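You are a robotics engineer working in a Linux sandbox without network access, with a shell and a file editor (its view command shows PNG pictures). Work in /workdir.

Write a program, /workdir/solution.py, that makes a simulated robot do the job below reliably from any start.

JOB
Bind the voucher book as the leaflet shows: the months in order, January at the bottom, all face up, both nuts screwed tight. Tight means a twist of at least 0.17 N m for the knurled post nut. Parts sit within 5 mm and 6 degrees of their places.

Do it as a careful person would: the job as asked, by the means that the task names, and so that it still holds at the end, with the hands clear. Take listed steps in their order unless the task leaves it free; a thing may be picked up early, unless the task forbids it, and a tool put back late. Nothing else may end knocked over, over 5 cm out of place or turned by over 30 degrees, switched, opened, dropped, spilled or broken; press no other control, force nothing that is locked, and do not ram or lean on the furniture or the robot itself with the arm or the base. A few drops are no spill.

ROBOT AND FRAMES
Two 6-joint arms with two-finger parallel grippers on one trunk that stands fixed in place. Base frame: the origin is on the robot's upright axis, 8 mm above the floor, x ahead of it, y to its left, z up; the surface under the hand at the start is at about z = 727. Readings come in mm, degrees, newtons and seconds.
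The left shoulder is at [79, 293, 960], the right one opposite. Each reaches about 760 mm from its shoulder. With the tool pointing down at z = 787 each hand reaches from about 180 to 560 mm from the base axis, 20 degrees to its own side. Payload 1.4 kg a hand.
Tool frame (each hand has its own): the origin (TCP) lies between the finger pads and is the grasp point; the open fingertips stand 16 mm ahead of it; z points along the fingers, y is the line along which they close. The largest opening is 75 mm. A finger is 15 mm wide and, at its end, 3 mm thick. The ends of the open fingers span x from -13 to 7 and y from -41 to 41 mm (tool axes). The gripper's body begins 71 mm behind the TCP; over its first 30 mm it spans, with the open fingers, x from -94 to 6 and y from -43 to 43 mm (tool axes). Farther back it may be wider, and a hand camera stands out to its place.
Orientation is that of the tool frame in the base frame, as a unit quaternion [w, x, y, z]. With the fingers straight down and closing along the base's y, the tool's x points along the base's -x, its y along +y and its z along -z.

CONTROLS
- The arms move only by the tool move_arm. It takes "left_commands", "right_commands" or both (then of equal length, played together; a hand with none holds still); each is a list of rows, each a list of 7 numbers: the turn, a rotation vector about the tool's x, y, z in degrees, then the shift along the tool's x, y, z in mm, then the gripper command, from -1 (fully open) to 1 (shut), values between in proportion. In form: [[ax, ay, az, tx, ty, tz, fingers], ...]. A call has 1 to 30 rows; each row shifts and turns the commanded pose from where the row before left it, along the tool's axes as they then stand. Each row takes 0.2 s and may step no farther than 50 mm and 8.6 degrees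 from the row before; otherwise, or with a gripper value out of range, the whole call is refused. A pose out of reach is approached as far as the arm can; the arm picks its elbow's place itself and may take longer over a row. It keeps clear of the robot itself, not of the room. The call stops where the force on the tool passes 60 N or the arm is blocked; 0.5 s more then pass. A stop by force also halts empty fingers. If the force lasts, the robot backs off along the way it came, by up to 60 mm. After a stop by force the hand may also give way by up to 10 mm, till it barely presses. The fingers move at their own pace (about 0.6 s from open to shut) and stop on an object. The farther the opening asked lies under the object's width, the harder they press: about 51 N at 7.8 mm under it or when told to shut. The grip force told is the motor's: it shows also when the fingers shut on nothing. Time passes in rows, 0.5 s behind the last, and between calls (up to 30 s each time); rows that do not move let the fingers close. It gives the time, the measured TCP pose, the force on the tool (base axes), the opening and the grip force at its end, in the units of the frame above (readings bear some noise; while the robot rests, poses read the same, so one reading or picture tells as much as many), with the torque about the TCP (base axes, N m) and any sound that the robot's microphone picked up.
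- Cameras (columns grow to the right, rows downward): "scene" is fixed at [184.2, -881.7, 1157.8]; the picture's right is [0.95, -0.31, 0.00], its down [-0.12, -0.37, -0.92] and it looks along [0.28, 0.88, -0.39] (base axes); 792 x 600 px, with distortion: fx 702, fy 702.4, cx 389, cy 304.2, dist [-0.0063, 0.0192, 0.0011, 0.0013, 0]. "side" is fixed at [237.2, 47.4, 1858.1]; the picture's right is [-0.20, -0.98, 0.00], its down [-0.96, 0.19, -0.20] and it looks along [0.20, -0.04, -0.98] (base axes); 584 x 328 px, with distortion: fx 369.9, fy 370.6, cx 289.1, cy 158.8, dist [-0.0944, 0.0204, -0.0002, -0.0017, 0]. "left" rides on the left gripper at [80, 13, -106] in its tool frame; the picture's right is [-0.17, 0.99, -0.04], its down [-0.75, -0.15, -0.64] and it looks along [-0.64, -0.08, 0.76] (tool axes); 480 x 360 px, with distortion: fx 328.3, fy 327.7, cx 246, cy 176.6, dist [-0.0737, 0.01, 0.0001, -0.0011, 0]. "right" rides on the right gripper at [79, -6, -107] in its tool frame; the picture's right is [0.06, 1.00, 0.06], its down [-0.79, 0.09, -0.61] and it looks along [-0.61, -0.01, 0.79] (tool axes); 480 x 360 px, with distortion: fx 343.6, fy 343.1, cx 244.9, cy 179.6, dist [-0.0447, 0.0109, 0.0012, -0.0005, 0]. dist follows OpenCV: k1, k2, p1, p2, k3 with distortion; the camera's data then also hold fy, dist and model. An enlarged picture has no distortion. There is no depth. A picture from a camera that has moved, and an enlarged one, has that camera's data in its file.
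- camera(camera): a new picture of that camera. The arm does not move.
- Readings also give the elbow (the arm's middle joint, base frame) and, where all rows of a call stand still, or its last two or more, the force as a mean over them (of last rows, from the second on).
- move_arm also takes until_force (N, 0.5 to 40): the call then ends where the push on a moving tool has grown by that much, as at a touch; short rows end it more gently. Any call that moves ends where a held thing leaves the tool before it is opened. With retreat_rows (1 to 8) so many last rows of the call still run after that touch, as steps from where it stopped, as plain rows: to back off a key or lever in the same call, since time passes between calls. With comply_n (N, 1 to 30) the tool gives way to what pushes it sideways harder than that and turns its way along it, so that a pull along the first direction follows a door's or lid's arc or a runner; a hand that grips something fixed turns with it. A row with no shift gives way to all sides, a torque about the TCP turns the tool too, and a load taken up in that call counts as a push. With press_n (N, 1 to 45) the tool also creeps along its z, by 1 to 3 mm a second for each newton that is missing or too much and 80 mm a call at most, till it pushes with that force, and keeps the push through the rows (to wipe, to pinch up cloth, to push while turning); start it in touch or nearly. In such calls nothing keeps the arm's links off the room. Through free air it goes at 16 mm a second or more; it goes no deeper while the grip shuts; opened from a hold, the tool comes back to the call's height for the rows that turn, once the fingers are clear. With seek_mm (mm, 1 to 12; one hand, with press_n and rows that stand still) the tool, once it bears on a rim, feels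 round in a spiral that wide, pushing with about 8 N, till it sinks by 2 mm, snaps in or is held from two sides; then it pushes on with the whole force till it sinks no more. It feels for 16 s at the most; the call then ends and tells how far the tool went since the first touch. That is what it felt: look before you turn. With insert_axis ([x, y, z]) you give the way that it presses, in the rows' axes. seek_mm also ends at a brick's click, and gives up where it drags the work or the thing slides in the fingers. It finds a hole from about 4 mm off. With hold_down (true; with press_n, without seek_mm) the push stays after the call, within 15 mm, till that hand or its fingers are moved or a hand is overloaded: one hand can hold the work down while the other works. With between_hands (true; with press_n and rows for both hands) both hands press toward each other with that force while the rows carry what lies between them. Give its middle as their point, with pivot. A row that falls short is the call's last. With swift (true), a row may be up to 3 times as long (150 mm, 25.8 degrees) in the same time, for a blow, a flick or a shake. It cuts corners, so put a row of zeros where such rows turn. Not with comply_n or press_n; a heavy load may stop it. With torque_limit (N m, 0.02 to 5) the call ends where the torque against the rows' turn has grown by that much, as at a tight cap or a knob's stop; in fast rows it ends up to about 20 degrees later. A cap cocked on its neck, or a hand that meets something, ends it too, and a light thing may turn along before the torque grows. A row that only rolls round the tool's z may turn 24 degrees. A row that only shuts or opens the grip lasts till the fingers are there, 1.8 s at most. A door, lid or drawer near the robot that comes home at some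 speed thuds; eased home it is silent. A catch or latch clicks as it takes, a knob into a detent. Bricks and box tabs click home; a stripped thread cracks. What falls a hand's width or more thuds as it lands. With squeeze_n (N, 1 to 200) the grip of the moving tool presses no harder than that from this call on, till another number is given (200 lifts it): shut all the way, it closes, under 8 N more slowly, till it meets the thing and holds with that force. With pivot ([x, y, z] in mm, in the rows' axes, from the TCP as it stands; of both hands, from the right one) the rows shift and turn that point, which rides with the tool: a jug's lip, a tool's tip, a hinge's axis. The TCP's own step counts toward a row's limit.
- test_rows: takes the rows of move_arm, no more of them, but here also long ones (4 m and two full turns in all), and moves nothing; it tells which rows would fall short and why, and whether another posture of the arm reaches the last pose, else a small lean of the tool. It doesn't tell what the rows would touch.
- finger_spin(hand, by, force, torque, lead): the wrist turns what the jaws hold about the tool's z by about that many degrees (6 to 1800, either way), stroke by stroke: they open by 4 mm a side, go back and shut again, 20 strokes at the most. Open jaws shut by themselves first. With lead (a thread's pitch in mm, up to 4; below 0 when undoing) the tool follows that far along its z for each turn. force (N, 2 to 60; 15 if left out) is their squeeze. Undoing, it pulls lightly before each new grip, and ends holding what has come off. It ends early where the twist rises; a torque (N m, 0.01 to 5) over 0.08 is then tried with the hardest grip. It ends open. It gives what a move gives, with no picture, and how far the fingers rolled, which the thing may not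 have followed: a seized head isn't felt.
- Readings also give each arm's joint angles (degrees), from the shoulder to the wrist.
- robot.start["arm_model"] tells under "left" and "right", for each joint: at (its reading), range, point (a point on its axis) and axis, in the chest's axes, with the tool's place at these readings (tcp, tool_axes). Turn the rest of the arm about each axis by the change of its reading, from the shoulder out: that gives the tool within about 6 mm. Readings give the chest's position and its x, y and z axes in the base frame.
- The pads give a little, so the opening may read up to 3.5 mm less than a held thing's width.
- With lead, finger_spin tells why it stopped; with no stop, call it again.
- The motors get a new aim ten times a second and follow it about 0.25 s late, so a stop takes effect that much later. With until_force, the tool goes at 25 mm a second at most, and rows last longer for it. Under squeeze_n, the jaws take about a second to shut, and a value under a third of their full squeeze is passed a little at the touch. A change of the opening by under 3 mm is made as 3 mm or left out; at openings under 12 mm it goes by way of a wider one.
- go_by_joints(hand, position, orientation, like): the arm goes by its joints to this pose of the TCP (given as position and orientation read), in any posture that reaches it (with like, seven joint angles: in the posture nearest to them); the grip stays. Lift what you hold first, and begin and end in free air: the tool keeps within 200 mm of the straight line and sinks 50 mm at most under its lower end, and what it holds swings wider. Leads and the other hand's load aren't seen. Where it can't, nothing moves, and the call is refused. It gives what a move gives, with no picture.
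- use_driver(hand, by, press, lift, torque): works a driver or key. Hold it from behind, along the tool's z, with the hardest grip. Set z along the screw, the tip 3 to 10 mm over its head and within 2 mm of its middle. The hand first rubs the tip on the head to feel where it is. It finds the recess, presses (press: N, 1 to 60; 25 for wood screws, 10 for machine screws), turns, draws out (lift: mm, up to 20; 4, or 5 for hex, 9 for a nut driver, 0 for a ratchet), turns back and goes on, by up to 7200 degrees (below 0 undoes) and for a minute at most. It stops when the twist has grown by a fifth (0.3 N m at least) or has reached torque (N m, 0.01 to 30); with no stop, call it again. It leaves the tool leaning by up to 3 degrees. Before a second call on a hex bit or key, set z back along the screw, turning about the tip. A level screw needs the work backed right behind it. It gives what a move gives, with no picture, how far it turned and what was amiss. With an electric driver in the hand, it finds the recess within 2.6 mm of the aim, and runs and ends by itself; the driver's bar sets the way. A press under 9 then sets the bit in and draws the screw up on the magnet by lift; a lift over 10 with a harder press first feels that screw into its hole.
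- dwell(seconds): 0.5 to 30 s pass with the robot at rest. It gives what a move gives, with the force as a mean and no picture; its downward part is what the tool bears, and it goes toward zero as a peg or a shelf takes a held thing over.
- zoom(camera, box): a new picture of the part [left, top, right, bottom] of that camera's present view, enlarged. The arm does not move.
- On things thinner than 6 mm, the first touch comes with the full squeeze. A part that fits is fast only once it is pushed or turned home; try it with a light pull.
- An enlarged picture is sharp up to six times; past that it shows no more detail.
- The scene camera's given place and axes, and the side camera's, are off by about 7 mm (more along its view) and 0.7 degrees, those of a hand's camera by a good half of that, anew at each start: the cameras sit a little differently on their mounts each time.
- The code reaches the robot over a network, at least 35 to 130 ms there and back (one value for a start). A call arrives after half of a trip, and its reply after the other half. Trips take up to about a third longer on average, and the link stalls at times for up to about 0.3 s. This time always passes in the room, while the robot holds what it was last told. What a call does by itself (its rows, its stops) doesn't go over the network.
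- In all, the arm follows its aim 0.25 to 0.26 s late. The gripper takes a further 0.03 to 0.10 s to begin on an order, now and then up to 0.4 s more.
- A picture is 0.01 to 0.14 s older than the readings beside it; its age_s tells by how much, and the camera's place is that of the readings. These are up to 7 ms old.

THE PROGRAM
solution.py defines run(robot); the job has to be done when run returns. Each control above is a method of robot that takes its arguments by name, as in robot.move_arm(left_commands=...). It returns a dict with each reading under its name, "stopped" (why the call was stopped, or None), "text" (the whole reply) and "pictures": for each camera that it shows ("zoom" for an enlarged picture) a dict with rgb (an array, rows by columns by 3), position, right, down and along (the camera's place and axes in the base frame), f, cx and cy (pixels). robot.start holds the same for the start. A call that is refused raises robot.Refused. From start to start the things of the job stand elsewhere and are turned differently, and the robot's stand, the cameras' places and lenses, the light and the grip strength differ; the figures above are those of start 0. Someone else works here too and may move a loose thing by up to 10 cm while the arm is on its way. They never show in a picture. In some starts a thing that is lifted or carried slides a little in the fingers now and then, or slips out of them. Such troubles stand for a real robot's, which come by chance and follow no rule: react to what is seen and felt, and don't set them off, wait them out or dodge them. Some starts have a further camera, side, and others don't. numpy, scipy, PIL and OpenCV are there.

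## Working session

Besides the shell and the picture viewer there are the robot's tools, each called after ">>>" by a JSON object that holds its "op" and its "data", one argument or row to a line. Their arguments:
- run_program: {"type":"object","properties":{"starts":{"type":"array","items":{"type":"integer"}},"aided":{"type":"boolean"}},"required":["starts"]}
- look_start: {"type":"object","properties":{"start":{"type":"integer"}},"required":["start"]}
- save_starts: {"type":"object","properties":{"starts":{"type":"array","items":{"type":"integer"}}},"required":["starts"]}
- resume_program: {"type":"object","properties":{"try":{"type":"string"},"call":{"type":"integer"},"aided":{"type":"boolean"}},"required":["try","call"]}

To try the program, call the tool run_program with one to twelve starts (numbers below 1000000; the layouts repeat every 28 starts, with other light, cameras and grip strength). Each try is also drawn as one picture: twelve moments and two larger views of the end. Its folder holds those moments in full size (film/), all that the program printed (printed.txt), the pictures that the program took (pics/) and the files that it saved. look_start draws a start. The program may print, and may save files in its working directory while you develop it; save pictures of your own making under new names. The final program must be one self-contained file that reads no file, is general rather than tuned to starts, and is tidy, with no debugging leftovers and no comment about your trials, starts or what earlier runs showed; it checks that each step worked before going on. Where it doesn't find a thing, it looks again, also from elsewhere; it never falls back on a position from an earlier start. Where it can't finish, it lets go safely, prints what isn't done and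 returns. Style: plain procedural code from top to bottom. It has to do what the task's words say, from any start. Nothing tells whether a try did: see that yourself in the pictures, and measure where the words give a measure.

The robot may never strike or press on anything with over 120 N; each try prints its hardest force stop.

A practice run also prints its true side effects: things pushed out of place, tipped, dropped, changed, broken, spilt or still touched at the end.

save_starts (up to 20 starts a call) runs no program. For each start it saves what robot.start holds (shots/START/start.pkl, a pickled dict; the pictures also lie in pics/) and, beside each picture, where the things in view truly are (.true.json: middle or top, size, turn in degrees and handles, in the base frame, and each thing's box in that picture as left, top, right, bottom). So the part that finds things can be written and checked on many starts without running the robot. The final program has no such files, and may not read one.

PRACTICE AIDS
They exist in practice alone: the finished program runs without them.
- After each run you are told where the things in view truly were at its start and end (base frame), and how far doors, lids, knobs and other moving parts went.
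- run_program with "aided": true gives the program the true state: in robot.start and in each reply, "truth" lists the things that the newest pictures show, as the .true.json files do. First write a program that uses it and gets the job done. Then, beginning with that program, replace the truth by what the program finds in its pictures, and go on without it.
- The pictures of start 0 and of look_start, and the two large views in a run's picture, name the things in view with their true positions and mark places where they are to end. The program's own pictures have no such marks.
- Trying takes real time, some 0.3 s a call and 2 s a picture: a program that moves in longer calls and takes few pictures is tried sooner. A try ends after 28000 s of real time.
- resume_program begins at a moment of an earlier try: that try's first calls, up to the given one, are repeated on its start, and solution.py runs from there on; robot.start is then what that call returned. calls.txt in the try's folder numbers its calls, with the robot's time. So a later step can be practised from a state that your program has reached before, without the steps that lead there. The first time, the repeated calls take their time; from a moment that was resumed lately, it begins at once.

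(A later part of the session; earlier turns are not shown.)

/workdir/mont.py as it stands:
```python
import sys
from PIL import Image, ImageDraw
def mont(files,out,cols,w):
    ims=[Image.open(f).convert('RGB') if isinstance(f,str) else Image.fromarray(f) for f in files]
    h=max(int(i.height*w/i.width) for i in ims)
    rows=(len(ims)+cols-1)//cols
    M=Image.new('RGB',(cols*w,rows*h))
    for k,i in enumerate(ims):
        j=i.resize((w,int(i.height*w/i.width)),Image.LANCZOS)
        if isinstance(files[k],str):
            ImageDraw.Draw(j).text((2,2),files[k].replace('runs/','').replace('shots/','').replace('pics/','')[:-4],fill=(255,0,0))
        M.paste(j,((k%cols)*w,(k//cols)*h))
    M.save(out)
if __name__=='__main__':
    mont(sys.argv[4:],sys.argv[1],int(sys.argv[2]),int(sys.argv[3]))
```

View /workdir/v/a.jpg

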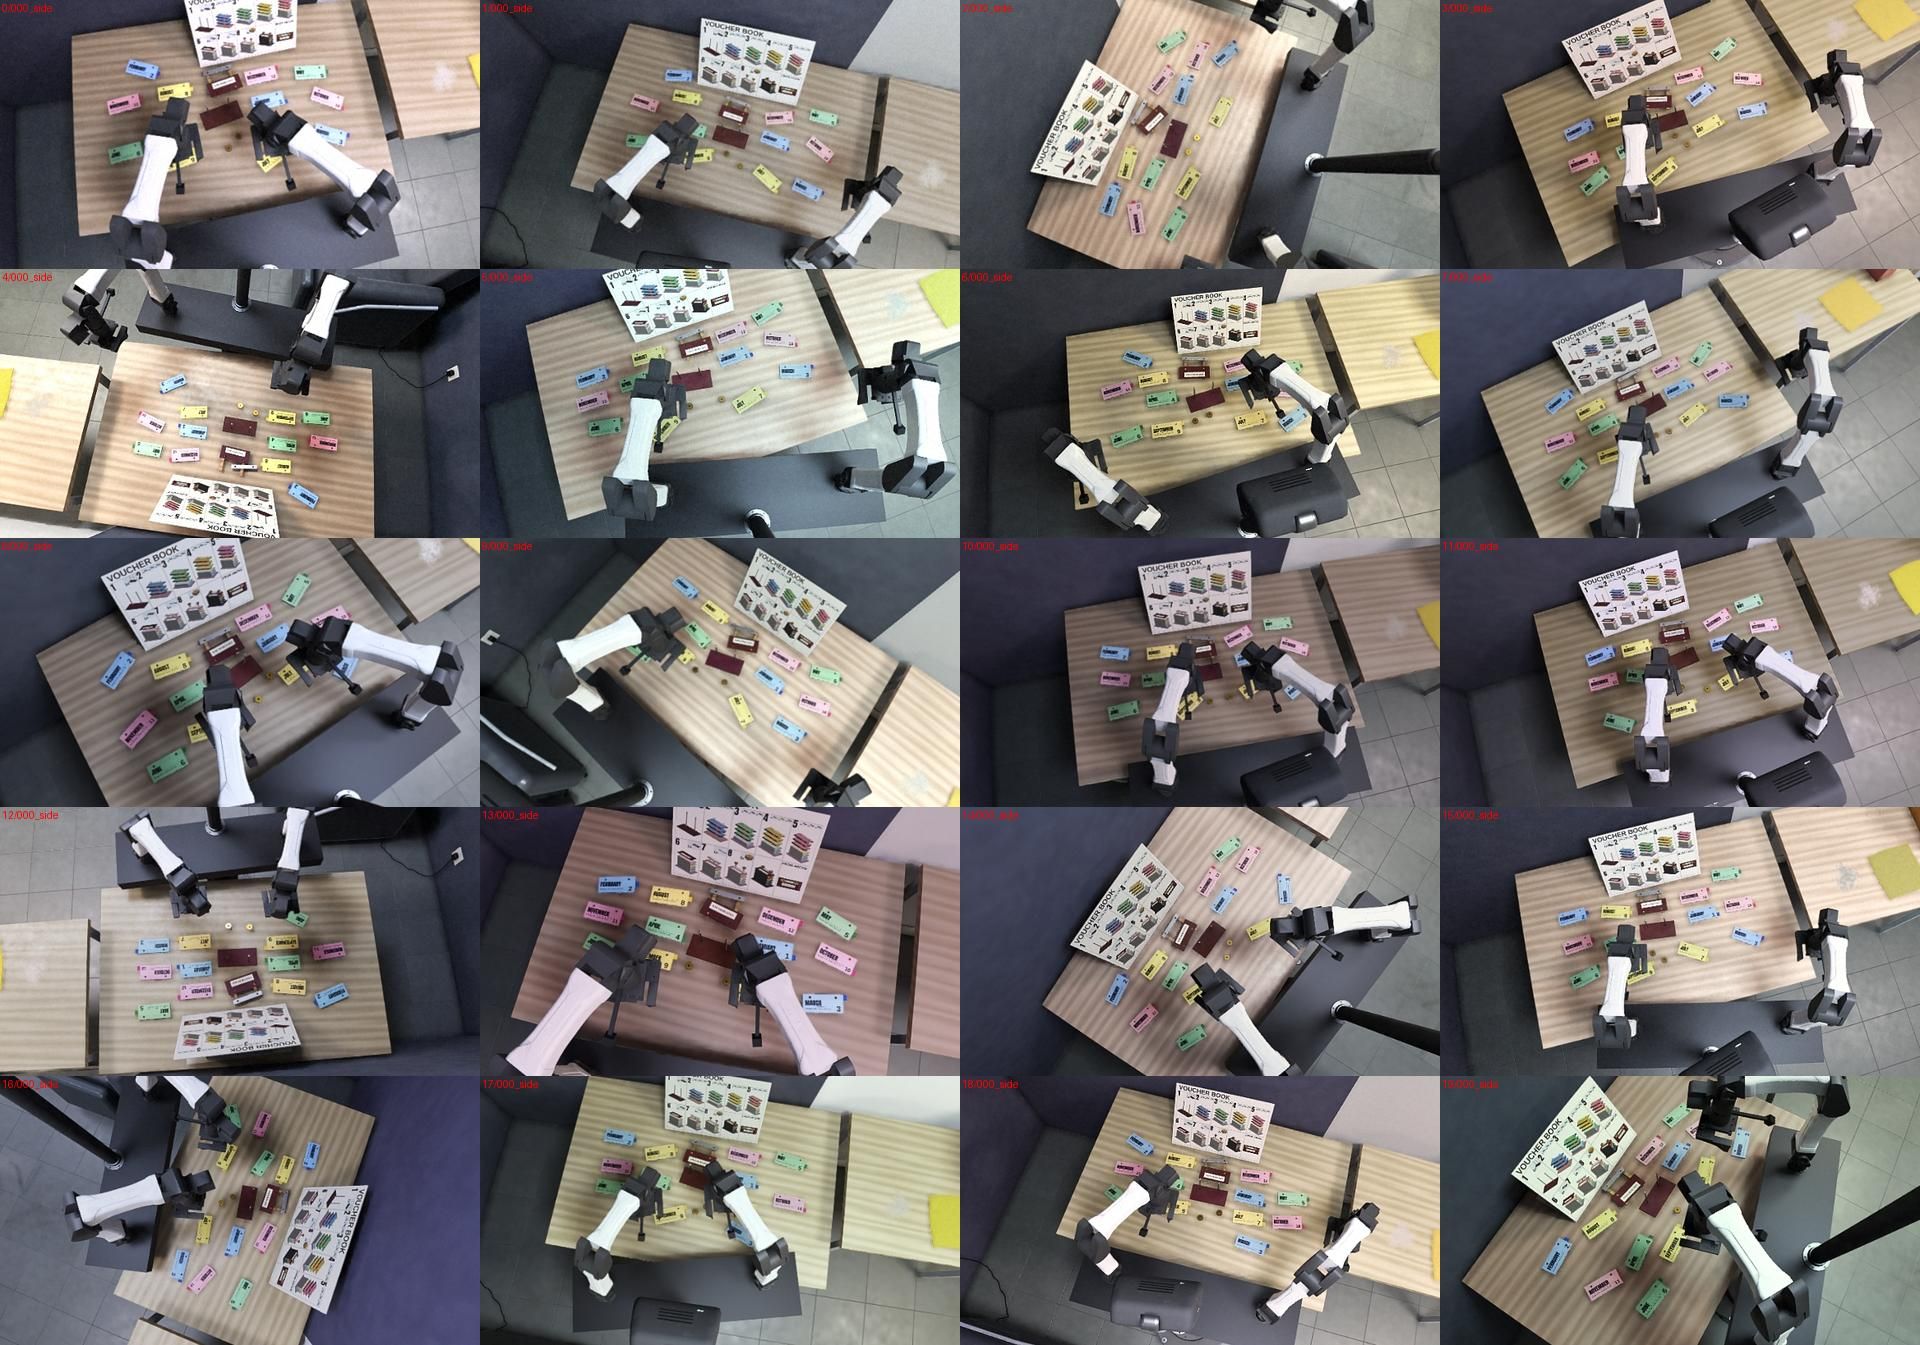

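View /workdir/v/b.jpg

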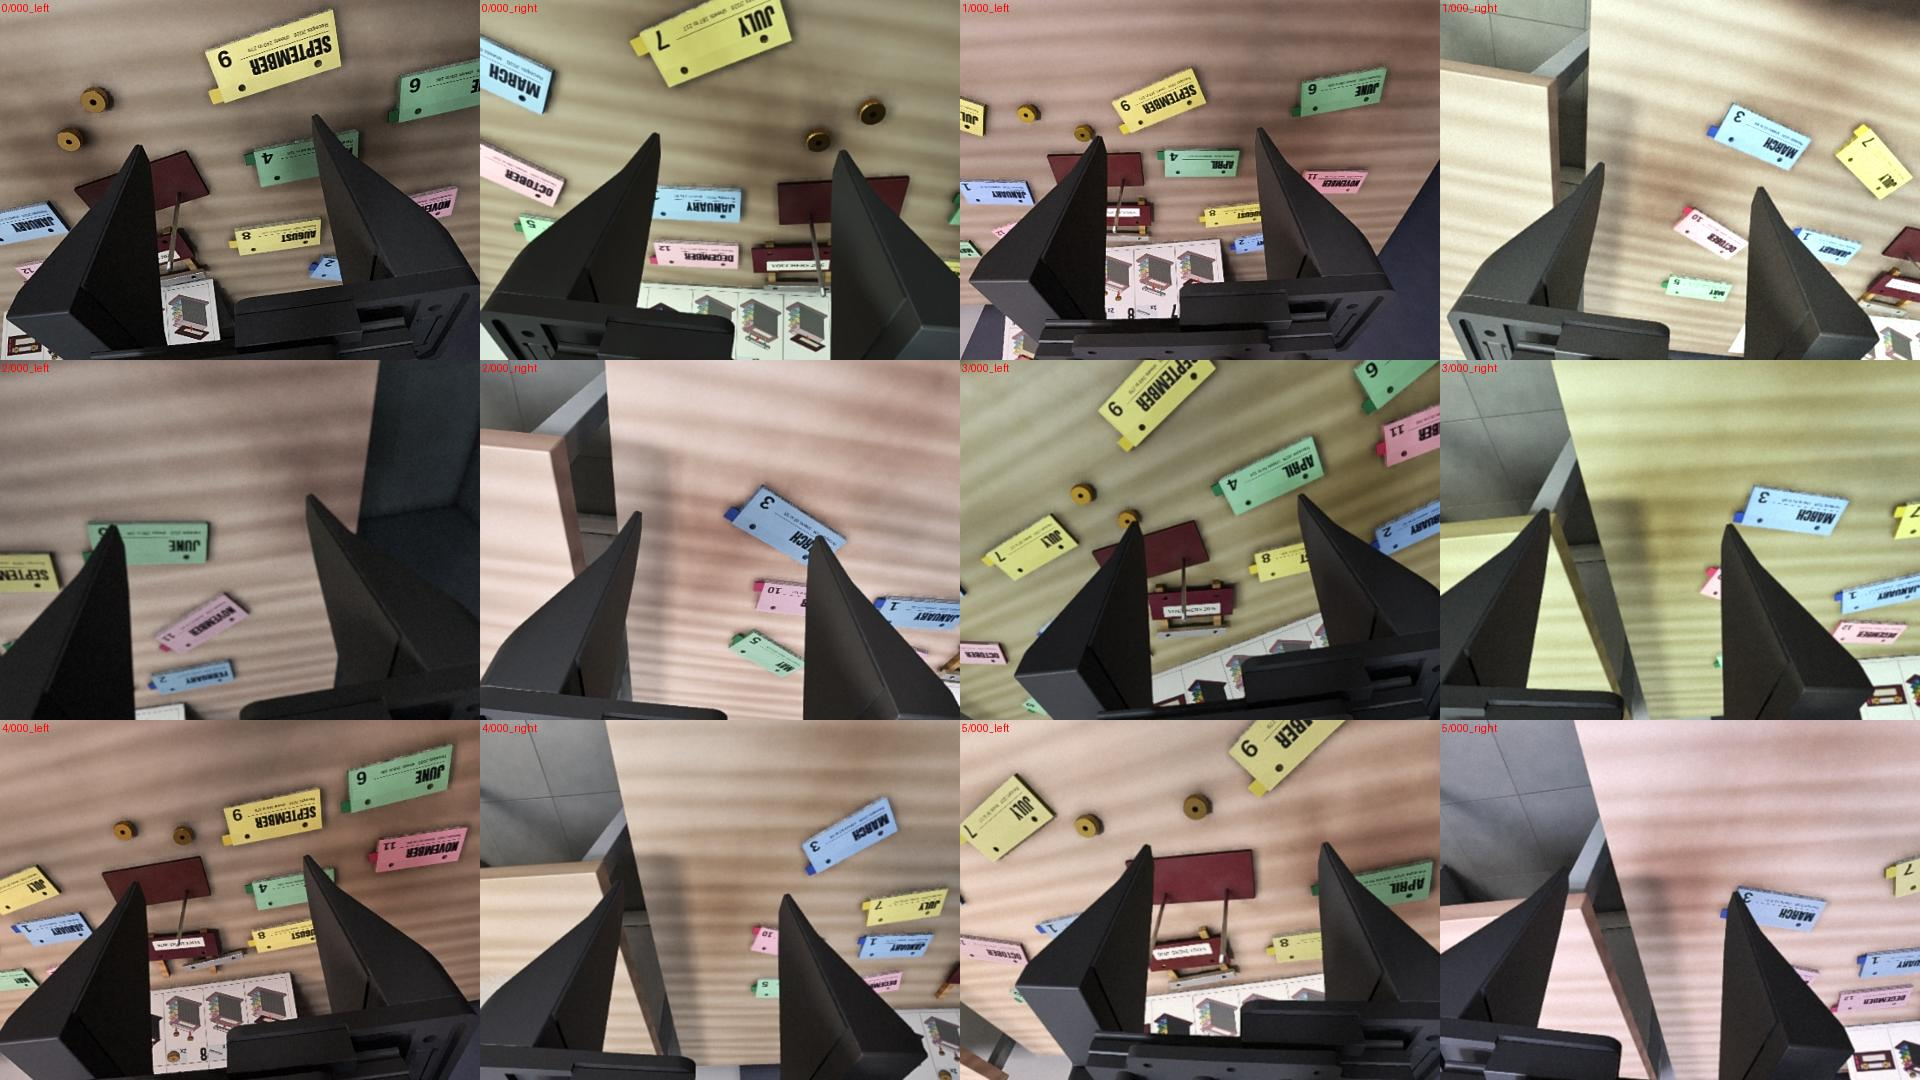

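```bash
cd /workdir; cat > solution.py <<'E'
import pickle, time, os, numpy as np
from scipy.spatial.transform import Rotation as Ro
np.set_printoptions(precision=2,suppress=True,linewidth=200)
def pose(r,h):
    q=r[h+'_orientation']; return np.array(r[h+'_position']),Ro.from_quat([*q[1:],q[0]]).as_matrix()
def show(tag,r,h='left'):
    p,R=pose(r,h)
    print(tag,r['clock'],p,np.degrees(Ro.from_matrix(R@np.diag([-1,1,-1])).as_rotvec()),r[h+'_joint angles'],r[h+'_wrist_force'],r['stopped'],list(r.get('pictures',{})),round(time.time()%1000,1))
def run(robot):
    print(os.getcwd(), os.path.exists('/workdir/mont.py'))
    show('s',robot.start)
    for i in range(3):
        r=robot.move_arm(left_commands=[[0,0,0,0,0,0,-1]]);show('zero',r)
    print(r.keys()); print(r['text'])
    r=robot.move_arm(left_commands=[[0,0,0,-25,0,15,-1]]*4);show('x+100 z-60',r)
    for i in range(2):
        r=robot.move_arm(left_commands=[[0,0,0,0,0,0,-1]]);show('zero',r)
    r=robot.dwell(seconds=3);show('dwell',r)
    for ax in (3,4,5):
        for s in [1]*6+[-1]*10+[1]*4:
            row=[0,0,0,0,0,0,-1];row[ax]=s
            r=robot.move_arm(left_commands=[row]);show(f'{ax} {s}',r)
    r=robot.test_rows(left_commands=[[0,0,0,-20,0,0,-1]]*10);print(r)
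    r=robot.camera(camera='left');print(r.keys(),r['text'],{k:v for k,v in r['pictures']['left'].items() if k!='rgb'})
    r=robot.zoom(camera='left',box=[120,90,360,270]);print(r.keys(),r['text'],{k:v for k,v in r['pictures']['zoom'].items() if k!='rgb'},r['pictures']['zoom']['rgb'].shape)
    r=robot.zoom(camera='left',box=[0,0,480,360]);print(r.keys(),r['text'],{k:v for k,v in r['pictures']['zoom'].items() if k!='rgb'},r['pictures']['zoom']['rgb'].shape)
    print(time.time()%1000)
E
```

```text
(no output)
```

>>> {"op": "run_program", "data": {
  "starts": [0]
}}

```text
start 0: the program ran to its end; ended at 61 s after 71 calls; force stops 0; side effects: none; picture: runs/003_start0/film.png
truly, at the start (base frame, mm): voucher book back middle [532.0, 39.0, 789.0], turned -81.0 degrees; january receipt bundle middle [549.0, -152.0, 731.0], turned -89.0 degrees; february receipt bundle middle [784.0, 309.0, 731.0], turned -117.0 degrees; march receipt bundle middle [374.0, -357.0, 731.0], turned -118.0 degrees; april receipt bundle middle [525.0, 247.0, 731.0], turned -89.0 degrees; may receipt bundle middle [635.0, -344.0, 731.0], turned -99.0 degrees; june receipt bundle middle [460.0, 419.0, 731.0], turned -87.0 degrees; july receipt bundle middle [333.0, -126.0, 731.0], turned -65.0 degrees; august receipt bundle middle [661.0, 198.0, 731.0], turned -92.0 degrees; september receipt bundle middle [392.0, 225.0, 731.0], turned -82.0 degrees; october receipt bundle middle [515.0, -381.0, 731.0], turned -122.0 degrees; november receipt bundle middle [652.0, 400.0, 731.0], turned -86.0 degrees; december receipt bundle middle [656.0, -147.0, 731.0], turned -88.0 degrees; voucher book cover middle [644.0, 3.0, 741.0], turned 98.0 degrees; clamp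 bar middle [711.0, 19.0, 743.0], turned -85.0 degrees; knurled post nut middle [400.0, 37.0, 734.0], turned -120.0 degrees
truly, at the end (base frame, mm): voucher book back middle [532.0, 39.0, 789.0], turned -81.0 degrees; january receipt bundle middle [549.0, -152.0, 731.0], turned -89.0 degrees; february receipt bundle middle [784.0, 309.0, 731.0], turned -117.0 degrees; march receipt bundle middle [374.0, -357.0, 731.0], turned -118.0 degrees; april receipt bundle middle [525.0, 247.0, 731.0], turned -89.0 degrees; may receipt bundle middle [635.0, -344.0, 731.0], turned -99.0 degrees; june receipt bundle middle [460.0, 419.0, 731.0], turned -87.0 degrees; july receipt bundle middle [333.0, -126.0, 731.0], turned -65.0 degrees; august receipt bundle middle [661.0, 198.0, 731.0], turned -92.0 degrees; september receipt bundle middle [392.0, 225.0, 731.0], turned -82.0 degrees; october receipt bundle middle [515.0, -381.0, 731.0], turned -122.0 degrees; november receipt bundle middle [652.0, 400.0, 731.0], turned -86.0 degrees; december receipt bundle middle [656.0, -147.0, 731.0], turned -88.0 degrees; voucher book cover middle [644.0, 3.0, 741.0], turned 98.0 degrees; clamp bar middle [711.0, 19.0, 743.0], turned -85.0 degrees; knurled post nut middle [400.0, 37.0, 734.0], turned -120.0 degrees
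.7 [457.  174.2 885.1] [ 0.11 -0.57 -0.11] [16.0, 44.5, 0.0, 64.3, 70.6, 90.3, 15.9] [-0.7, 0.3, -1.3] None [] 328.6
5 -1 55.5 [456.8 174.2 886.6] [ 0.11 -0.57 -0.11] [16.0, 44.4, 0.0, 64.1, 70.9, 90.3, 15.9] [3.2, -1.3, 1.1] None [] 329.1
5 -1 56.4 [456.2 174.4 887.3] [ 0.23 -0.46 -0.11] [16.0, 44.4, 0.0, 64.0, 71.2, 90.3, 15.9] [0.2, 0.9, -0.8] None [] 329.6
5 -1 57.2 [456.4 174.2 888.3] [ 0.11 -0.46 -0.11] [16.0, 44.4, 0.0, 63.8, 71.4, 90.3, 15.9] [-0.6, 0.2, -1.0] None [] 330.0
5 1 58.1 [456.6 174.1 888.2] [ 0.11 -0.46 -0.11] [16.0, 44.5, 0.0, 63.8, 71.3, 90.3, 15.9] [-1.6, 0.0, -0.7] None [] 330.8
5 1 58.9 [454.8 174.8 886.8] [ 0.23 -0.34 -0.11] [16.0, 44.4, 0.0, 64.2, 71.2, 90.3, 15.9] [3.6, -1.1, 0.3] None [] 331.3
5 1 59.8 [455.1 174.7 886.4] [ 0.23 -0.34 -0.11] [16.0, 44.4, 0.0, 64.3, 71.1, 90.3, 15.9] [2.4, -1.0, 0.9] None [] 331.8
5 1 60.6 [454.4 174.2 885.6] [ 0.23 -0.23 -0.23] [16.1, 44.3, 0.0, 64.7, 70.9, 90.3, 15.9] [3.8, -1.5, -0.2] None [] 332.3
{'stopped': None, 'text': 'left hand would fall short: row 3, 4, 5, 6, 7, 8, 9, 10 (row 3: joint 4 at its end (1 is at the shoulder); short by 9.0 mm and 0.0 degrees; no clear posture reaches the last pose from here)', 'left hand would fall short': 'row 3, 4, 5, 6, 7, 8, 9, 10 (row 3: joint 4 at its end (1 is at the shoulder); short by 9.0 mm and 0.0 degrees; no clear posture reaches the last pose from here)', 'pictures': {}}
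dict_keys(['stopped', 'text', 'taken', 'pictures']) taken {'position': array([374.4, 186.6, 992.1]), 'right': array([0.17, 0.98, 0.05]), 'down': array([ 0.75, -0.16,  0.65]), 'along': array([ 0.64, -0.07, -0.76]), 'f': 328.3, 'cx': 246.0, 'cy': 176.6, 'fy': 327.7, 'dist': array([-0.07,  0.01,  0.  , -0.  ,  0.  ]), 'model': 'radial', 'age_s': 0.032}
dict_keys(['stopped', 'text', '1.96 times; it has an f, cx and cy of its own', 'pictures']) 1.96 times; it has an f, cx and cy of its own {'position': array([374.5, 186.6, 992.1]), 'right': array([0.17, 0.98, 0.05]), 'down': array([ 0.75, -0.16,  0.65]), 'along': array([ 0.64, -0.07, -0.76]), 'f': 642.3, 'cx': 251.7, 'cy': 172.2, 'age_s': 0.039} (358, 480, 3)
dict_keys(['stopped', 'text', '0.93 times; it has an f, cx and cy of its own', 'pictures']) 0.93 times; it has an f, cx and cy of its own {'position': array([374.5, 186.6, 992.1]), 'right': array([0.17, 0.98, 0.05]), 'down': array([ 0.75, -0.16,  0.65]), 'along': array([ 0.64, -0.07, -0.76]), 'f': 306.3, 'cx': 245.2, 'cy': 175.7, 'age_s': 0.03} (358, 480, 3)
333.8520712852478
```

```bash
cd /workdir; cat runs/003*/printed.txt
```

```text
/workdir/runs/003_start0 True
s 0.0 [356.  174.  944.9] [ 0.   -0.46 -0.34] [20.4, 19.8, 0.0, 89.2, 70.6, 90.2, 20.2] [-0.2, -0.1, -0.4] None ['scene', 'right', 'left', 'side'] 298.8
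zero 0.8 [356.  174.1 944.9] [ 0.   -0.46 -0.34] [20.5, 19.8, 0.0, 89.2, 70.6, 90.2, 20.2] [0.3, 0.0, -0.2] None [] 299.2
zero 1.7 [356.  174.1 944.9] [ 0.   -0.46 -0.34] [20.5, 19.8, 0.0, 89.2, 70.6, 90.2, 20.2] [0.2, -0.8, -0.1] None [] 299.6
zero 2.5 [356.  174.1 944.9] [ 0.   -0.46 -0.34] [20.5, 19.8, 0.0, 89.2, 70.6, 90.2, 20.2] [0.3, 0.2, 0.3] None [] 300.0
dict_keys(['stopped', 'text', 'clock', 'left_position', 'left_orientation', 'left_wrist_force', 'left_mean force', 'left_moment', 'left_opening', 'left_finger_force', 'left_joint angles', 'left_elbow', 'right_position', 'right_orientation', 'right_wrist_force', 'right_mean force', 'right_moment', 'right_opening', 'right_finger_force', 'right_joint angles', 'right_elbow', "left joints allow a turn about the tool's z of", 'chest position', 'chest axes', 'pictures'])
clock: 2.5
left_position: [356.0, 174.1, 944.9]
left_orientation: [0.004, 0.003, 1.0, 0.0]
left_wrist_force: [0.3, 0.2, 0.3]
left_mean force: [-0.27, 0.37, 0.03]
left_moment: [0.03, 0.0, 0.0]
left_opening: 74.9
left_finger_force: 0.0
left_joint angles: [20.5, 19.8, 0.0, 89.2, 70.6, 90.2, 20.2]
left_elbow: [162.1, 262.1, 1208.0]
right_position: [319.8, -97.1, 945.0]
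right_orientation: [0.001, -0.003, 1.0, 0.002]
right_wrist_force: [0.0, -0.8, 0.5]
right_mean force: [-0.18, 0.18, -0.21]
right_moment: [-0.02, 0.0, -0.01]
right_opening: 74.9
right_finger_force: 0.1
right_joint angles: [33.8, 20.7, 0.0, 88.0, 71.2, 89.9, 33.4]
right_elbow: [154.0, -237.0, 1206.9]
left joints allow a turn about the tool's z of: [140.0, -100.0]
chest position: [-0.1, 0.1, 959.9]
chest axes: [[1.0, 0.0, 0.0], [0.0, 1.0, 0.0], [0.0, 0.0, 1.0]]
x+100 z-60 4.0 [457.6 173.3 885.1] [ 0.   -1.15 -0.11] [16.1, 44.2, 0.0, 64.8, 70.0, 90.3, 16.0] [-2.2, 1.1, -0.1] None [] 300.7
zero 4.8 [457.3 173.4 885.1] [ 0.   -1.03 -0.11] [16.1, 44.2, 0.0, 64.8, 70.0, 90.3, 16.0] [-4.1, 0.1, -0.5] None [] 301.2
zero 5.7 [457.3 173.4 885.1] [ 0.   -1.03 -0.11] [16.1, 44.2, 0.0, 64.8, 70.0, 90.3, 16.0] [-3.7, 0.9, -0.5] None [] 301.6
dwell 9.3 [457.3 173.4 885.1] [ 0.   -1.03 -0.11] [16.1, 44.2, 0.0, 64.8, 70.0, 90.3, 16.0] [-3.7, 1.3, 0.0] None [] 303.4
3 1 10.2 [457.3 173.4 885.1] [ 0.   -1.03 -0.11] [16.1, 44.2, 0.0, 64.8, 70.0, 90.3, 16.0] [-3.7, 0.2, 0.0] None [] 303.8
3 1 11.0 [456.3 173.6 885.5] [ 0.   -0.8  -0.11] [16.1, 44.1, 0.0, 64.9, 70.2, 90.3, 16.0] [1.8, -1.0, 0.2] None [] 304.2
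3 1 11.9 [453.3 173.6 884.4] [ 0.23 -0.34 -0.23] [16.2, 43.9, 0.0, 65.6, 70.2, 90.3, 16.0] [4.2, -0.9, 0.0] None [] 305.0
3 1 12.7 [451.5 174.4 884.2] [ 0.23 -0.23 -0.23] [16.2, 43.6, 0.0, 66.2, 70.1, 90.3, 16.0] [3.1, -0.9, 0.2] None [] 305.4
3 1 13.6 [450.6 174.8 883.7] [ 0.23 -0.11 -0.11] [16.2, 43.4, 0.0, 66.7, 69.9, 90.3, 16.0] [3.4, -0.7, 0.8] None [] 305.8
3 1 14.4 [449.3 174.5 883.5] [ 0.23 -0.11 -0.23] [16.3, 43.1, 0.0, 67.3, 69.6, 90.3, 16.1] [4.0, -1.6, 1.7] None [] 306.2
3 -1 15.3 [449.3 174.5 883.5] [ 0.23 -0.11 -0.23] [16.3, 43.1, 0.0, 67.3, 69.6, 90.3, 16.1] [3.1, -1.7, 0.3] None [] 306.6
3 -1 16.1 [452.6 173.9 886.5] [ 0.11 -0.8  -0.23] [16.2, 43.1, 0.0, 66.4, 69.7, 90.3, 16.0] [-4.0, 1.5, -0.1] None [] 307.1
3 -1 17.0 [453.2 173.  885.7] [ 0.   -0.8  -0.23] [16.3, 43.3, 0.0, 66.2, 69.7, 90.3, 16.1] [-3.7, 1.5, -1.1] None [] 307.8
3 -1 17.8 [454.  173.4 886.1] [ 0.   -0.8  -0.23] [16.2, 43.6, 0.0, 65.7, 70.0, 90.3, 16.0] [-3.4, 0.7, -0.3] None [] 308.2
3 -1 18.6 [454.8 173.5 886.8] [ 0.   -0.8  -0.23] [16.2, 43.7, 0.0, 65.3, 70.2, 90.3, 16.0] [-3.0, 1.0, 0.5] None [] 308.6
3 -1 19.5 [456.1 173.3 887.1] [ 0.   -0.8  -0.11] [16.2, 44.0, 0.0, 64.7, 70.5, 90.3, 16.0] [-4.2, 0.0, -0.8] None [] 309.0
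3 -1 20.4 [458.5 173.7 886.9] [ 0.   -0.92 -0.11] [16.1, 44.5, 0.0, 63.9, 70.8, 90.3, 16.0] [-1.8, 1.2, -1.5] None [] 309.5
3 -1 21.2 [458.8 173.1 887.1] [ 0.   -0.92 -0.11] [16.1, 44.7, 0.0, 63.6, 70.9, 90.3, 16.0] [-4.1, 1.1, -0.7] None [] 309.9
3 -1 22.1 [459.9 173.  887.6] [ 0.   -0.92 -0.11] [16.1, 45.0, 0.0, 62.9, 71.3, 90.3, 16.0] [-5.0, 1.1, 0.1] None [] 310.6
3 -1 22.9 [461.4 174.1 886.9] [ 0.11 -0.8  -0.11] [15.9, 45.4, 0.0, 62.4, 71.5, 90.3, 15.8] [-4.2, 1.2, -2.0] None [] 311.0
3 1 23.8 [459.8 174.4 886.1] [ 0.11 -0.46 -0.11] [15.9, 45.3, 0.0, 62.9, 71.4, 90.3, 15.8] [4.7, -1.6, -0.3] None [] 311.4
3 1 24.6 [459.6 174.5 885.9] [ 0.23 -0.46 -0.11] [15.9, 45.3, 0.0, 62.9, 71.4, 90.3, 15.8] [2.2, -1.5, 0.2] None [] 311.9
3 1 25.5 [457.2 174.4 885.4] [ 0.23 -0.23 -0.11] [16.0, 45.0, 0.0, 63.5, 71.4, 90.3, 15.8] [3.5, -1.3, -0.3] None [] 312.3
3 1 26.3 [455.  174.6 885.2] [ 0.23 -0.23 -0.23] [16.1, 44.5, 0.0, 64.4, 71.0, 90.3, 15.9] [4.1, -1.0, 0.7] None [] 313.1
4 1 27.2 [455.9 174.7 885.6] [ 0.23 -0.34 -0.11] [16.0, 44.5, 0.0, 64.2, 71.0, 90.3, 15.8] [-1.4, 0.5, -0.9] None [] 313.9
4 1 28.2 [456.4 175.5 885.4] [ 0.23 -0.34 -0.11] [15.9, 44.5, 0.0, 64.3, 70.9, 90.3, 15.8] [0.6, 0.4, -0.6] None [] 314.3
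4 1 29.0 [456.  176.8 884.5] [ 0.23 -0.23 -0.11] [15.8, 44.5, 0.0, 64.6, 70.8, 90.3, 15.7] [3.5, -1.9, -0.2] None [] 314.8
4 1 29.9 [455.1 177.7 884.3] [ 0.23 -0.11 -0.11] [15.6, 44.3, 0.0, 65.0, 70.7, 90.3, 15.6] [0.5, -0.9, -0.3] None [] 315.2
4 1 30.7 [455.7 178.5 883.6] [ 0.23 -0.23 -0.11] [15.5, 44.3, 0.0, 65.2, 70.4, 90.3, 15.4] [3.1, -0.8, 0.4] None [] 315.6
4 1 31.6 [455.7 178.5 883.6] [ 0.23 -0.23 -0.11] [15.5, 44.3, 0.0, 65.1, 70.4, 90.3, 15.4] [-0.3, -0.6, -0.7] None [] 316.0
4 -1 32.4 [455.7 178.5 883.6] [ 0.23 -0.23 -0.11] [15.5, 44.3, 0.0, 65.1, 70.4, 90.3, 15.4] [-0.5, 0.0, -0.8] None [] 316.7
4 -1 33.3 [455.8 178.  884. ] [ 0.23 -0.34 -0.23] [15.6, 44.3, 0.0, 65.1, 70.4, 90.3, 15.5] [-0.2, -0.4, -1.4] None [] 317.1
4 -1 34.1 [455.5 177.6 883.7] [ 0.23 -0.34 -0.23] [15.7, 44.3, 0.0, 65.1, 70.4, 90.3, 15.5] [-0.5, -0.2, -1.0] None [] 317.5
4 -1 35.0 [457.4 176.4 885.9] [ 0.11 -0.69 -0.34] [15.8, 44.3, 0.0, 64.4, 70.6, 90.3, 15.5] [-2.3, 1.1, -0.1] None [] 317.9
4 -1 35.9 [457.4 176.4 885.9] [ 0.11 -0.69 -0.34] [15.8, 44.3, 0.0, 64.4, 70.6, 90.3, 15.5] [-3.4, 0.5, -0.2] None [] 318.4
4 -1 36.7 [457.9 175.4 886.6] [ 0.11 -0.8  -0.46] [15.9, 44.4, 0.0, 64.2, 70.6, 90.3, 15.5] [-3.7, 0.9, -1.0] None [] 318.8
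4 -1 37.5 [457.5 174.3 886.7] [ 0.11 -0.8  -0.46] [16.0, 44.3, 0.0, 64.2, 70.7, 90.3, 15.6] [-0.8, 0.9, 0.3] None [] 319.5
4 -1 38.4 [456.7 172.7 886.3] [ 0.11 -0.69 -0.46] [16.3, 44.3, 0.0, 64.3, 70.6, 90.3, 15.8] [0.2, -0.1, 0.7] None [] 319.9
4 -1 39.2 [456.8 171.2 886.6] [ 0.11 -0.8  -0.46] [16.4, 44.5, 0.0, 64.1, 70.7, 90.3, 15.9] [-5.3, 0.8, -0.7] None [] 320.3
4 -1 40.2 [455.8 170.7 886.2] [ 0.11 -0.57 -0.46] [16.5, 44.4, 0.0, 64.2, 70.8, 90.3, 16.0] [-0.9, 0.2, 0.0] None [] 320.8
4 1 41.0 [455.2 171.4 885.3] [ 0.11 -0.46 -0.34] [16.5, 44.4, 0.0, 64.5, 70.7, 90.3, 16.0] [2.2, -0.8, 1.7] None [] 321.2
4 1 41.9 [455.  172.2 885.3] [ 0.23 -0.46 -0.23] [16.3, 44.4, 0.0, 64.5, 70.8, 90.3, 16.0] [-0.6, 0.1, -1.2] None [] 321.6
4 1 42.7 [455.  172.2 885.3] [ 0.23 -0.46 -0.23] [16.3, 44.4, 0.0, 64.5, 70.7, 90.3, 16.0] [0.2, -0.7, 0.2] None [] 322.3
4 1 43.6 [455.4 173.2 885.4] [ 0.23 -0.46 -0.23] [16.2, 44.4, 0.0, 64.5, 70.7, 90.3, 16.0] [3.0, -0.3, 0.2] None [] 322.7
5 1 44.5 [455.7 173.  885.3] [ 0.11 -0.46 -0.23] [16.2, 44.4, 0.0, 64.5, 70.7, 90.3, 16.0] [-2.0, 0.7, -0.6] None [] 323.1
5 1 45.3 [455.7 173.  885.3] [ 0.11 -0.46 -0.23] [16.2, 44.4, 0.0, 64.5, 70.7, 90.3, 16.0] [-2.0, -0.1, -0.7] None [] 323.5
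5 1 46.1 [455.9 173.7 884.4] [ 0.23 -0.46 -0.23] [16.1, 44.4, 0.0, 64.7, 70.5, 90.3, 16.0] [2.3, -1.1, 0.7] None [] 324.0
5 1 47.0 [455.9 173.7 883.7] [ 0.11 -0.46 -0.23] [16.1, 44.5, 0.0, 64.7, 70.4, 90.3, 16.0] [-0.7, -0.7, 0.6] None [] 324.4
5 1 47.8 [456.4 174.3 882.3] [ 0.11 -0.46 -0.11] [16.0, 44.5, 0.0, 65.0, 70.1, 90.3, 15.9] [-2.0, -0.3, 0.4] None [] 325.1
5 1 48.7 [457.  174.2 881.3] [ 0.11 -0.57 -0.11] [16.0, 44.7, 0.0, 65.0, 69.8, 90.3, 15.9] [-1.2, -0.1, 0.8] None [] 325.5
5 -1 49.5 [455.  174.8 879.8] [ 0.23 -0.23 -0.11] [16.0, 44.6, 0.0, 65.5, 69.7, 90.3, 15.9] [3.1, -2.0, -0.1] None [] 325.9
5 -1 50.4 [454.8 173.8 880.3] [ 0.23 -0.23 -0.23] [16.1, 44.5, 0.0, 65.4, 69.9, 90.3, 15.9] [0.6, 0.1, -1.3] None [] 326.3
5 -1 51.3 [457.4 173.4 882.3] [ 0.11 -0.69 -0.23] [16.1, 44.6, 0.0, 64.8, 69.9, 90.3, 15.9] [-2.6, 0.6, -1.0] None [] 326.7
5 -1 52.1 [457.4 173.8 883.9] [ 0.11 -0.69 -0.11] [16.1, 44.6, 0.0, 64.5, 70.2, 90.3, 15.9] [-0.7, 0.4, -0.6] None [] 327.1
5 -1 53.0 [457.  174.  884.1] [ 0.11 -0.57 -0.11] [16.1, 44.6, 0.0, 64.5, 70.4, 90.3, 15.9] [-0.5, 0.5, -0.5] None [] 327.8
5 -1 53.9 [456.7 174.  884.4] [ 0.11 -0.46 -0.11] [16.0, 44.5, 0.0, 64.5, 70.5, 90.3, 15.9] [-0.1, -0.5, 0.4] None [] 328.2
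5 -1 54.7 [457.  174.2 885.1] [ 0.11 -0.57 -0.11] [16.0, 44.5, 0.0, 64.3, 70.6, 90.3, 15.9] [-0.7, 0.3, -1.3] None [] 328.6
5 -1 55.5 [456.8 174.2 886.6] [ 0.11 -0.57 -0.11] [16.0, 44.4, 0.0, 64.1, 70.9, 90.3, 15.9] [3.2, -1.3, 1.1] None [] 329.1
5 -1 56.4 [456.2 174.4 887.3] [ 0.23 -0.46 -0.11] [16.0, 44.4, 0.0, 64.0, 71.2, 90.3, 15.9] [0.2, 0.9, -0.8] None [] 329.6
5 -1 57.2 [456.4 174.2 888.3] [ 0.11 -0.46 -0.11] [16.0, 44.4, 0.0, 63.8, 71.4, 90.3, 15.9] [-0.6, 0.2, -1.0] None [] 330.0
5 1 58.1 [456.6 174.1 888.2] [ 0.11 -0.46 -0.11] [16.0, 44.5, 0.0, 63.8, 71.3, 90.3, 15.9] [-1.6, 0.0, -0.7] None [] 330.8
5 1 58.9 [454.8 174.8 886.8] [ 0.23 -0.34 -0.11] [16.0, 44.4, 0.0, 64.2, 71.2, 90.3, 15.9] [3.6, -1.1, 0.3] None [] 331.3
5 1 59.8 [455.1 174.7 886.4] [ 0.23 -0.34 -0.11] [16.0, 44.4, 0.0, 64.3, 71.1, 90.3, 15.9] [2.4, -1.0, 0.9] None [] 331.8
5 1 60.6 [454.4 174.2 885.6] [ 0.23 -0.23 -0.23] [16.1, 44.3, 0.0, 64.7, 70.9, 90.3, 15.9] [3.8, -1.5, -0.2] None [] 332.3
{'stopped': None, 'text': 'left hand would fall short: row 3, 4, 5, 6, 7, 8, 9, 10 (row 3: joint 4 at its end (1 is at the shoulder); short by 9.0 mm and 0.0 degrees; no clear posture reaches the last pose from here)', 'left hand would fall short': 'row 3, 4, 5, 6, 7, 8, 9, 10 (row 3: joint 4 at its end (1 is at the shoulder); short by 9.0 mm and 0.0 degrees; no clear posture reaches the last pose from here)', 'pictures': {}}
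dict_keys(['stopped', 'text', 'taken', 'pictures']) taken {'position': array([374.4, 186.6, 992.1]), 'right': array([0.17, 0.98, 0.05]), 'down': array([ 0.75, -0.16,  0.65]), 'along': array([ 0.64, -0.07, -0.76]), 'f': 328.3, 'cx': 246.0, 'cy': 176.6, 'fy': 327.7, 'dist': array([-0.07,  0.01,  0.  , -0.  ,  0.  ]), 'model': 'radial', 'age_s': 0.032}
dict_keys(['stopped', 'text', '1.96 times; it has an f, cx and cy of its own', 'pictures']) 1.96 times; it has an f, cx and cy of its own {'position': array([374.5, 186.6, 992.1]), 'right': array([0.17, 0.98, 0.05]), 'down': array([ 0.75, -0.16,  0.65]), 'along': array([ 0.64, -0.07, -0.76]), 'f': 642.3, 'cx': 251.7, 'cy': 172.2, 'age_s': 0.039} (358, 480, 3)
dict_keys(['stopped', 'text', '0.93 times; it has an f, cx and cy of its own', 'pictures']) 0.93 times; it has an f, cx and cy of its own {'position': array([374.5, 186.6, 992.1]), 'right': array([0.17, 0.98, 0.05]), 'down': array([ 0.75, -0.16,  0.65]), 'along': array([ 0.64, -0.07, -0.76]), 'f': 306.3, 'cx': 245.2, 'cy': 175.7, 'age_s': 0.03} (358, 480, 3)
333.8520712852478
```

```bash
cd /workdir; cat > lib.py <<'E'
import math, pickle, numpy as np, cv2
from scipy.spatial.transform import Rotation as Ro
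np.set_printoptions(precision=2,suppress=True,linewidth=200)
UP=np.array([0.,0,1])
def frame(R=None,p=(0,0,0)):
    T=np.eye(4)
    if R is not None: T[:3,:3]=R
    T[:3,3]=p
    return T
def rot(v): return cv2.Rodrigues(np.radians(np.asarray(v,float)))[0]
def rotvec(R): return np.degrees(Ro.from_matrix(R[:3,:3]).as_rotvec())
def inv(T): return frame(T[:3,:3].T,-T[:3,:3].T@T[:3,3])
def apply(T,P): return np.asarray(P,float)@T[:3,:3].T+T[:3,3]
def unit(v): return v/np.linalg.norm(v)
def read_pose(r,h):
    q=r[h+'_orientation']; return frame(Ro.from_quat([*q[1:],q[0]]).as_matrix(),r[h+'_position'])
BASE={'left':np.array([60.,300,960]),'right':np.array([60.,-300,960])}
L1,L2,L3=264.0,252.2,74.0
WR=np.array([-44.0,0,-166.3])
def fk(h,q,all=False):
    # q: azimuth, upper arm elevation, elbow bend, wrist bend, wrist side, roll
    T0=frame(rot([0,0,q[0]]),BASE[h])
    T1=T0@frame(rot([0,-q[1],0]),[20,0,0])
    T2=T1@frame(rot([0,q[2],0]),[L1,0,0])
    T3=T2@frame(rot([0,q[3],0]),[L2,0,0])
    T4=T3@frame(rot([0,0,q[4]]),[L3,0,0])
    T5=T4@frame(rot([0,90,0])@rot([0,0,180+q[5]]))
    T=T5@frame(None,-WR)
    return (T0,T1,T2,T3,T4,T5,T) if all else T
def ik(h,T):
    W=apply(T,WR)-BASE[h]
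    a=math.degrees(math.atan2(W[1],W[0]))
    Ra=rot([0,0,a]); z=Ra.T@T[:3,2]
    side=math.degrees(math.asin(np.clip(z[1],-1,1)))
    dip=math.atan2(-z[2],z[0])
    r=math.hypot(W[0],W[1])-20-L3*math.cos(dip); zz=W[2]+L3*math.sin(dip)
    d=math.hypot(r,zz)
    bend=math.acos(np.clip((d*d-L1*L1-L2*L2)/(2*L1*L2),-1,1))
    el=math.atan2(zz,r)+math.atan2(L2*math.sin(bend),L1+L2*math.cos(bend))
    R=(Ra@rot([0,math.degrees(dip),0])@rot([0,0,side])@rot([0,90,0])).T@T[:3,:3]
    roll=(math.degrees(math.atan2(R[1,0],R[0,0]))+360)%360-180
    return np.array([a,math.degrees(el),math.degrees(bend),math.degrees(dip+el-bend),side,roll]),d
E
cat > t2.py <<'E'
from lib import *
for s in (0,2,3):
  st=pickle.load(open(f'shots/{s}/start.pkl','rb'))
  for h in BASE:
    m=st['arm_model'][h]; T=frame(np.array(m['tool_axes']).T,np.array(m['tcp'])+[0,0,960])
    q,d=ik(h,T);print(h,q,m['at'],np.abs(fk(h,q)-T).max(),[fk(h,q,1)[i][:3,3]-[0,0,960]-m['point'][j] for i,j in((2,3),(3,4))])
for s in range(20):
  st=pickle.load(open(f'shots/{s}/start.pkl','rb'))
  o=[]
  for h in BASE:
    p=st['pictures'][h]; C=inv(read_pose(st,h))@frame(np.array([p['right'],p['down'],p['along']]).T,p['position'])
    o+=[C[:3,3].round(0),C[:3,2],p['f']]
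  print(*o)
E
python3 t2.py
```

```text
left [-20.44  70.21  75.4   84.34   0.19 159.82] [20.45, 19.77, 0.0, 89.19, 70.57, 90.19, 20.19] 0.0066703034682404905 [array([ 0.1 , -0.01,  0.01]), array([ 0.05,  0.06, -0.01])]
right [  33.76   69.3    74.19   84.91    0.08 -146.58] [33.76, 20.68, 0.0, 87.96, 71.15, 89.92, 33.42] 0.0008704887293333741 [array([ 0.1 ,  0.06, -0.04]), array([ 0.02, -0.  , -0.  ])]
left [  36.96   85.84   91.1    84.48    0.41 -143.37] [-36.96, 4.14, 0.0, 104.88, 70.71, 90.41, -36.63] 0.0038856712279766725 [array([0.08, 0.04, 0.  ]), array([ 0.05,  0.04, -0.03])]
right [-29.6   84.8   90.18  84.69  -0.54 150.71] [-29.6, 5.2, 0.0, 103.94, 70.92, 90.54, -29.29] 0.010100071209080852 [array([ 0.  , -0.  ,  0.01]), array([-0.07, -0.02,  0.05])]
left [ -7.53  88.12  88.89  89.07   0.31 172.62] [7.53, 1.88, 0.0, 102.66, 75.31, 90.31, 7.37] 0.003634793917171919 [array([ 0.04,  0.04, -0.04]), array([-0.06, -0.02,  0.05])]
right [-16.76  84.04  85.06  89.02  -0.47 163.55] [-16.77, 5.95, 0.0, 98.84, 75.25, 90.46, -16.46] 0.008146192069716562 [array([-0.  , -0.07, -0.03]), array([ 0.05,  0.01, -0.03])]
[  80.   12. -107.] [-0.64 -0.08  0.76] 328.3 [  79.   -5. -107.] [-0.61 -0.01  0.79] 343.6
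[  88.   14. -109.] [-0.67 -0.02  0.74] 294.1 [  84.  -10. -109.] [-0.58  0.07  0.81] 319.3
[  81.    3. -106.] [-0.6   0.01  0.8 ] 342.8 [  87.  -13. -107.] [-0.59  0.09  0.8 ] 345.1
[  80.    6. -108.] [-0.55 -0.08  0.83] 317.2 [  82.   -3. -103.] [-0.58  0.1   0.81] 335.1
[  80.   12. -106.] [-0.58 -0.06  0.81] 319.7 [  81.   -8. -105.] [-0.58  0.07  0.81] 297.7
[  83.    4. -106.] [-0.67 -0.09  0.74] 334.7 [  83.   -3. -106.] [-0.56  0.11  0.82] 323.5
[  79.    6. -107.] [-0.62 -0.02  0.78] 313.2 [  85.   -8. -104.] [-0.58  0.02  0.82] 353.9
[  83.   13. -107.] [-0.65 -0.13  0.75] 347.2 [  88.   -2. -109.] [-0.65  0.1   0.76] 310.5
[  83.   10. -110.] [-0.62  0.01  0.79] 305.3 [  85.  -11. -104.] [-0.53  0.11  0.84] 295.8
[  83.    3. -104.] [-0.55  0.    0.84] 305.9 [  84.  -12. -109.] [-0.59  0.03  0.81] 320.8
[  85.   11. -106.] [-0.64 -0.11  0.76] 336.4 [  79.   -5. -106.] [-0.59  0.09  0.8 ] 299.9
[  83.    7. -105.] [-0.58 -0.06  0.81] 323.5 [  88.   -8. -107.] [-0.57  0.03  0.82] 301.0
[  86.    2. -107.] [-0.59 -0.01  0.81] 351.6 [  85.  -12. -104.] [-0.64  0.11  0.76] 369.6
[  86.    3. -105.] [-0.6  -0.06  0.8 ] 337.3 [  83.   -7. -108.] [-0.58  0.06  0.81] 343.2
[  84.    9. -109.] [-0.63 -0.03  0.77] 330.1 [  81.   -9. -107.] [-0.6   0.05  0.8 ] 297.8
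[  83.   12. -106.] [-0.63 -0.11  0.77] 325.8 [  81.   -8. -109.] [-0.6   0.05  0.8 ] 299.0
[  81.    4. -110.] [-0.56 -0.12  0.82] 299.7 [  78.   -3. -104.] [-0.66  0.08  0.75] 310.5
[  82.   14. -110.] [-0.55 -0.04  0.83] 322.9 [  80.   -9. -106.] [-0.54  0.09  0.84] 359.9
[  84.    8. -109.] [-0.64 -0.02  0.77] 322.0 [  85.   -8. -104.] [-0.61  0.12  0.78] 356.8
[  81.   11. -105.] [-0.62 -0.13  0.78] 290.4 [  80.   -3. -106.] [-0.66 -0.    0.75] 352.0
```

```bash
cd /workdir; sed -i 's/rot(\[0,0,180+q\[5\]\])/rot([0,0,q[5]])/; s/roll=(math.degrees(math.atan2(R\[1,0\],R\[0,0\]))+360)%360-180/roll=math.degrees(math.atan2(R[1,0],R[0,0]))/' lib.py; cat >> lib.py <<'E'
def margin(h,T):
    q,d=ik(h,T)
    return min((L1+L2-d),101.8-q[3],118-abs(q[5]),88-abs(q[4]),q[1]+28,150-q[2])
def tool(p,head,pitch=0):
    # head: azimuth of tool x; pitch>0 leans the fingers toward tool +x
    return frame(rot([0,0,head])@np.diag([1,-1,-1.])@rot([0,pitch,0]),p)
S={'cmd':{},'grip':{},'log':[]}
def init(robot):
    S['robot']=robot;S['r']=robot.start
    for h in BASE: S['cmd'][h]=read_pose(robot.start,h);S['grip'][h]=-1
    S['f']=open('log.txt','w')
def log(*a): print(*a,file=S['f'],flush=True)
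def line(A,B,mm=40,deg=8):
    v=rotvec(A[:3,:3].T@B[:3,:3]); n=max(1,math.ceil(max(np.linalg.norm(B[:3,3]-A[:3,3])/mm,np.linalg.norm(v)/deg)))
    return [frame(A[:3,:3]@rot(v*k/n),A[:3,3]+(B[:3,3]-A[:3,3])*k/n) for k in range(1,n+1)]
def arc(h,A,B,mm=40):
    qa,qb=ik(h,A)[0],ik(h,B)[0]
    for n in range(1,200):
        P=[A]+[fk(h,qa+(qb-qa)*k/n) for k in range(1,n+1)]
        if all(len(line(a,b,mm))==1 for a,b in zip(P,P[1:])): return P[1:]
def play(h,poses,grip=None,**kw):
    if grip is not None: S['grip'][h]=grip
    for i in range(0,len(poses),30):
        rows=[]
        for P in poses[i:i+30]:
            D=inv(S['cmd'][h])@P; rows.append([*map(float,rotvec(D)),*map(float,D[:3,3]),S['grip'][h]]); S['cmd'][h]=P
        r=S['r']=S['robot'].move_arm(**{h+'_commands':rows},**kw)
        M=read_pose(r,h)
        S['log'].append(dict(kind='move',h=h,cmd=S['cmd'][h],r=r))
        log(h,r['clock'],M[:3,3],'err',M[:3,3]-P[:3,3],'dq',ik(h,M)[0]-ik(h,P)[0],'F',r[h+'_wrist_force'],r[h+'_moment'],r[h+'_opening'],r[h+'_finger_force'],r['stopped'],{k:v for k,v in r.items() if not k.startswith(('left','right','chest','text','clock','stopped','pictures','truth'))})
    return r
def go(h,T,grip=None,**kw): return play(h,arc(h,S['cmd'][h],T),grip,**kw)
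def lin(h,T,grip=None,mm=40,**kw): return play(h,line(S['cmd'][h],T,mm),grip,**kw)
def cam_pose(p): return frame(Ro.from_matrix(np.array([p['right'],p['down'],p['along']]).T).as_matrix(),p['position'])
def project(p,P,C=None):
    X=apply(inv(cam_pose(p) if C is None else C),P); x,y=X[...,0]/X[...,2],X[...,1]/X[...,2]
    k1,k2,p1,p2,k3=p.get('dist',np.zeros(5)); r2=x*x+y*y; g=1+r2*(k1+r2*(k2+r2*k3))
    return np.stack([p['f']*(x*g+2*p1*x*y+p2*(r2+2*x*x))+p['cx'],p.get('fy',p['f'])*(y*g+p1*(r2+2*y*y)+2*p2*x*y)+p['cy']],-1)
def snap(c,box=None,tag=''):
    r=S['robot'].camera(camera=c) if box is None else S['robot'].zoom(camera=c,box=[float(b) for b in box])
    p=list(r['pictures'].values())[0]
    S['log'].append(dict(kind='pic',cam=c,pic=p,r=S['r'],cmd=dict(S['cmd']),tag=tag,truth=r.get('truth'),box=box))
    return p
def closeup(c,P,mm,tag=''):
    p=S['robot'].start['pictures'][c] if c in S['robot'].start['pictures'] else S.setdefault(c,None)
    if p is None: p=S[c]=snap(c)
    u,v=project(p,P); H,W=p['rgb'].shape[:2]; w=min(W/2,mm/2*p['f']/np.linalg.norm(p['position']-P)); hh=w*H/W
    u=np.clip(u,w,W-w);v=np.clip(v,hh,H-hh)
    return snap(c,[u-w,v-hh,u+w,v+hh],tag)
def done(): pickle.dump(S['log'],open('log.pkl','wb'))
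E
cat > solution.py <<'E'
import sys; sys.path.insert(0,'/workdir')
from lib import *
def run(robot):
    init(robot); h='right'
    P=np.array([400,-430,790.])
    for head,pitch,g in ((160,0,-1),(160,0,1),(250,0,-1),(250,0,1),(85,0,-1),(160,35,-1),(250,35,-1),(200,-50,-1)):
        T=tool(P+[0,0,40*(pitch<0)],head,pitch); log(margin(h,T))
        if margin(h,T)<1: continue
        go(h,T,g); lin(h,T,g)
        closeup('scene',apply(T,[0,0,-70]),300,'body'); closeup('scene',apply(T,[-10,0,-10]),130,'tip')
        snap(h,tag='hand')
    done()
E
```

```text
(no output)
```

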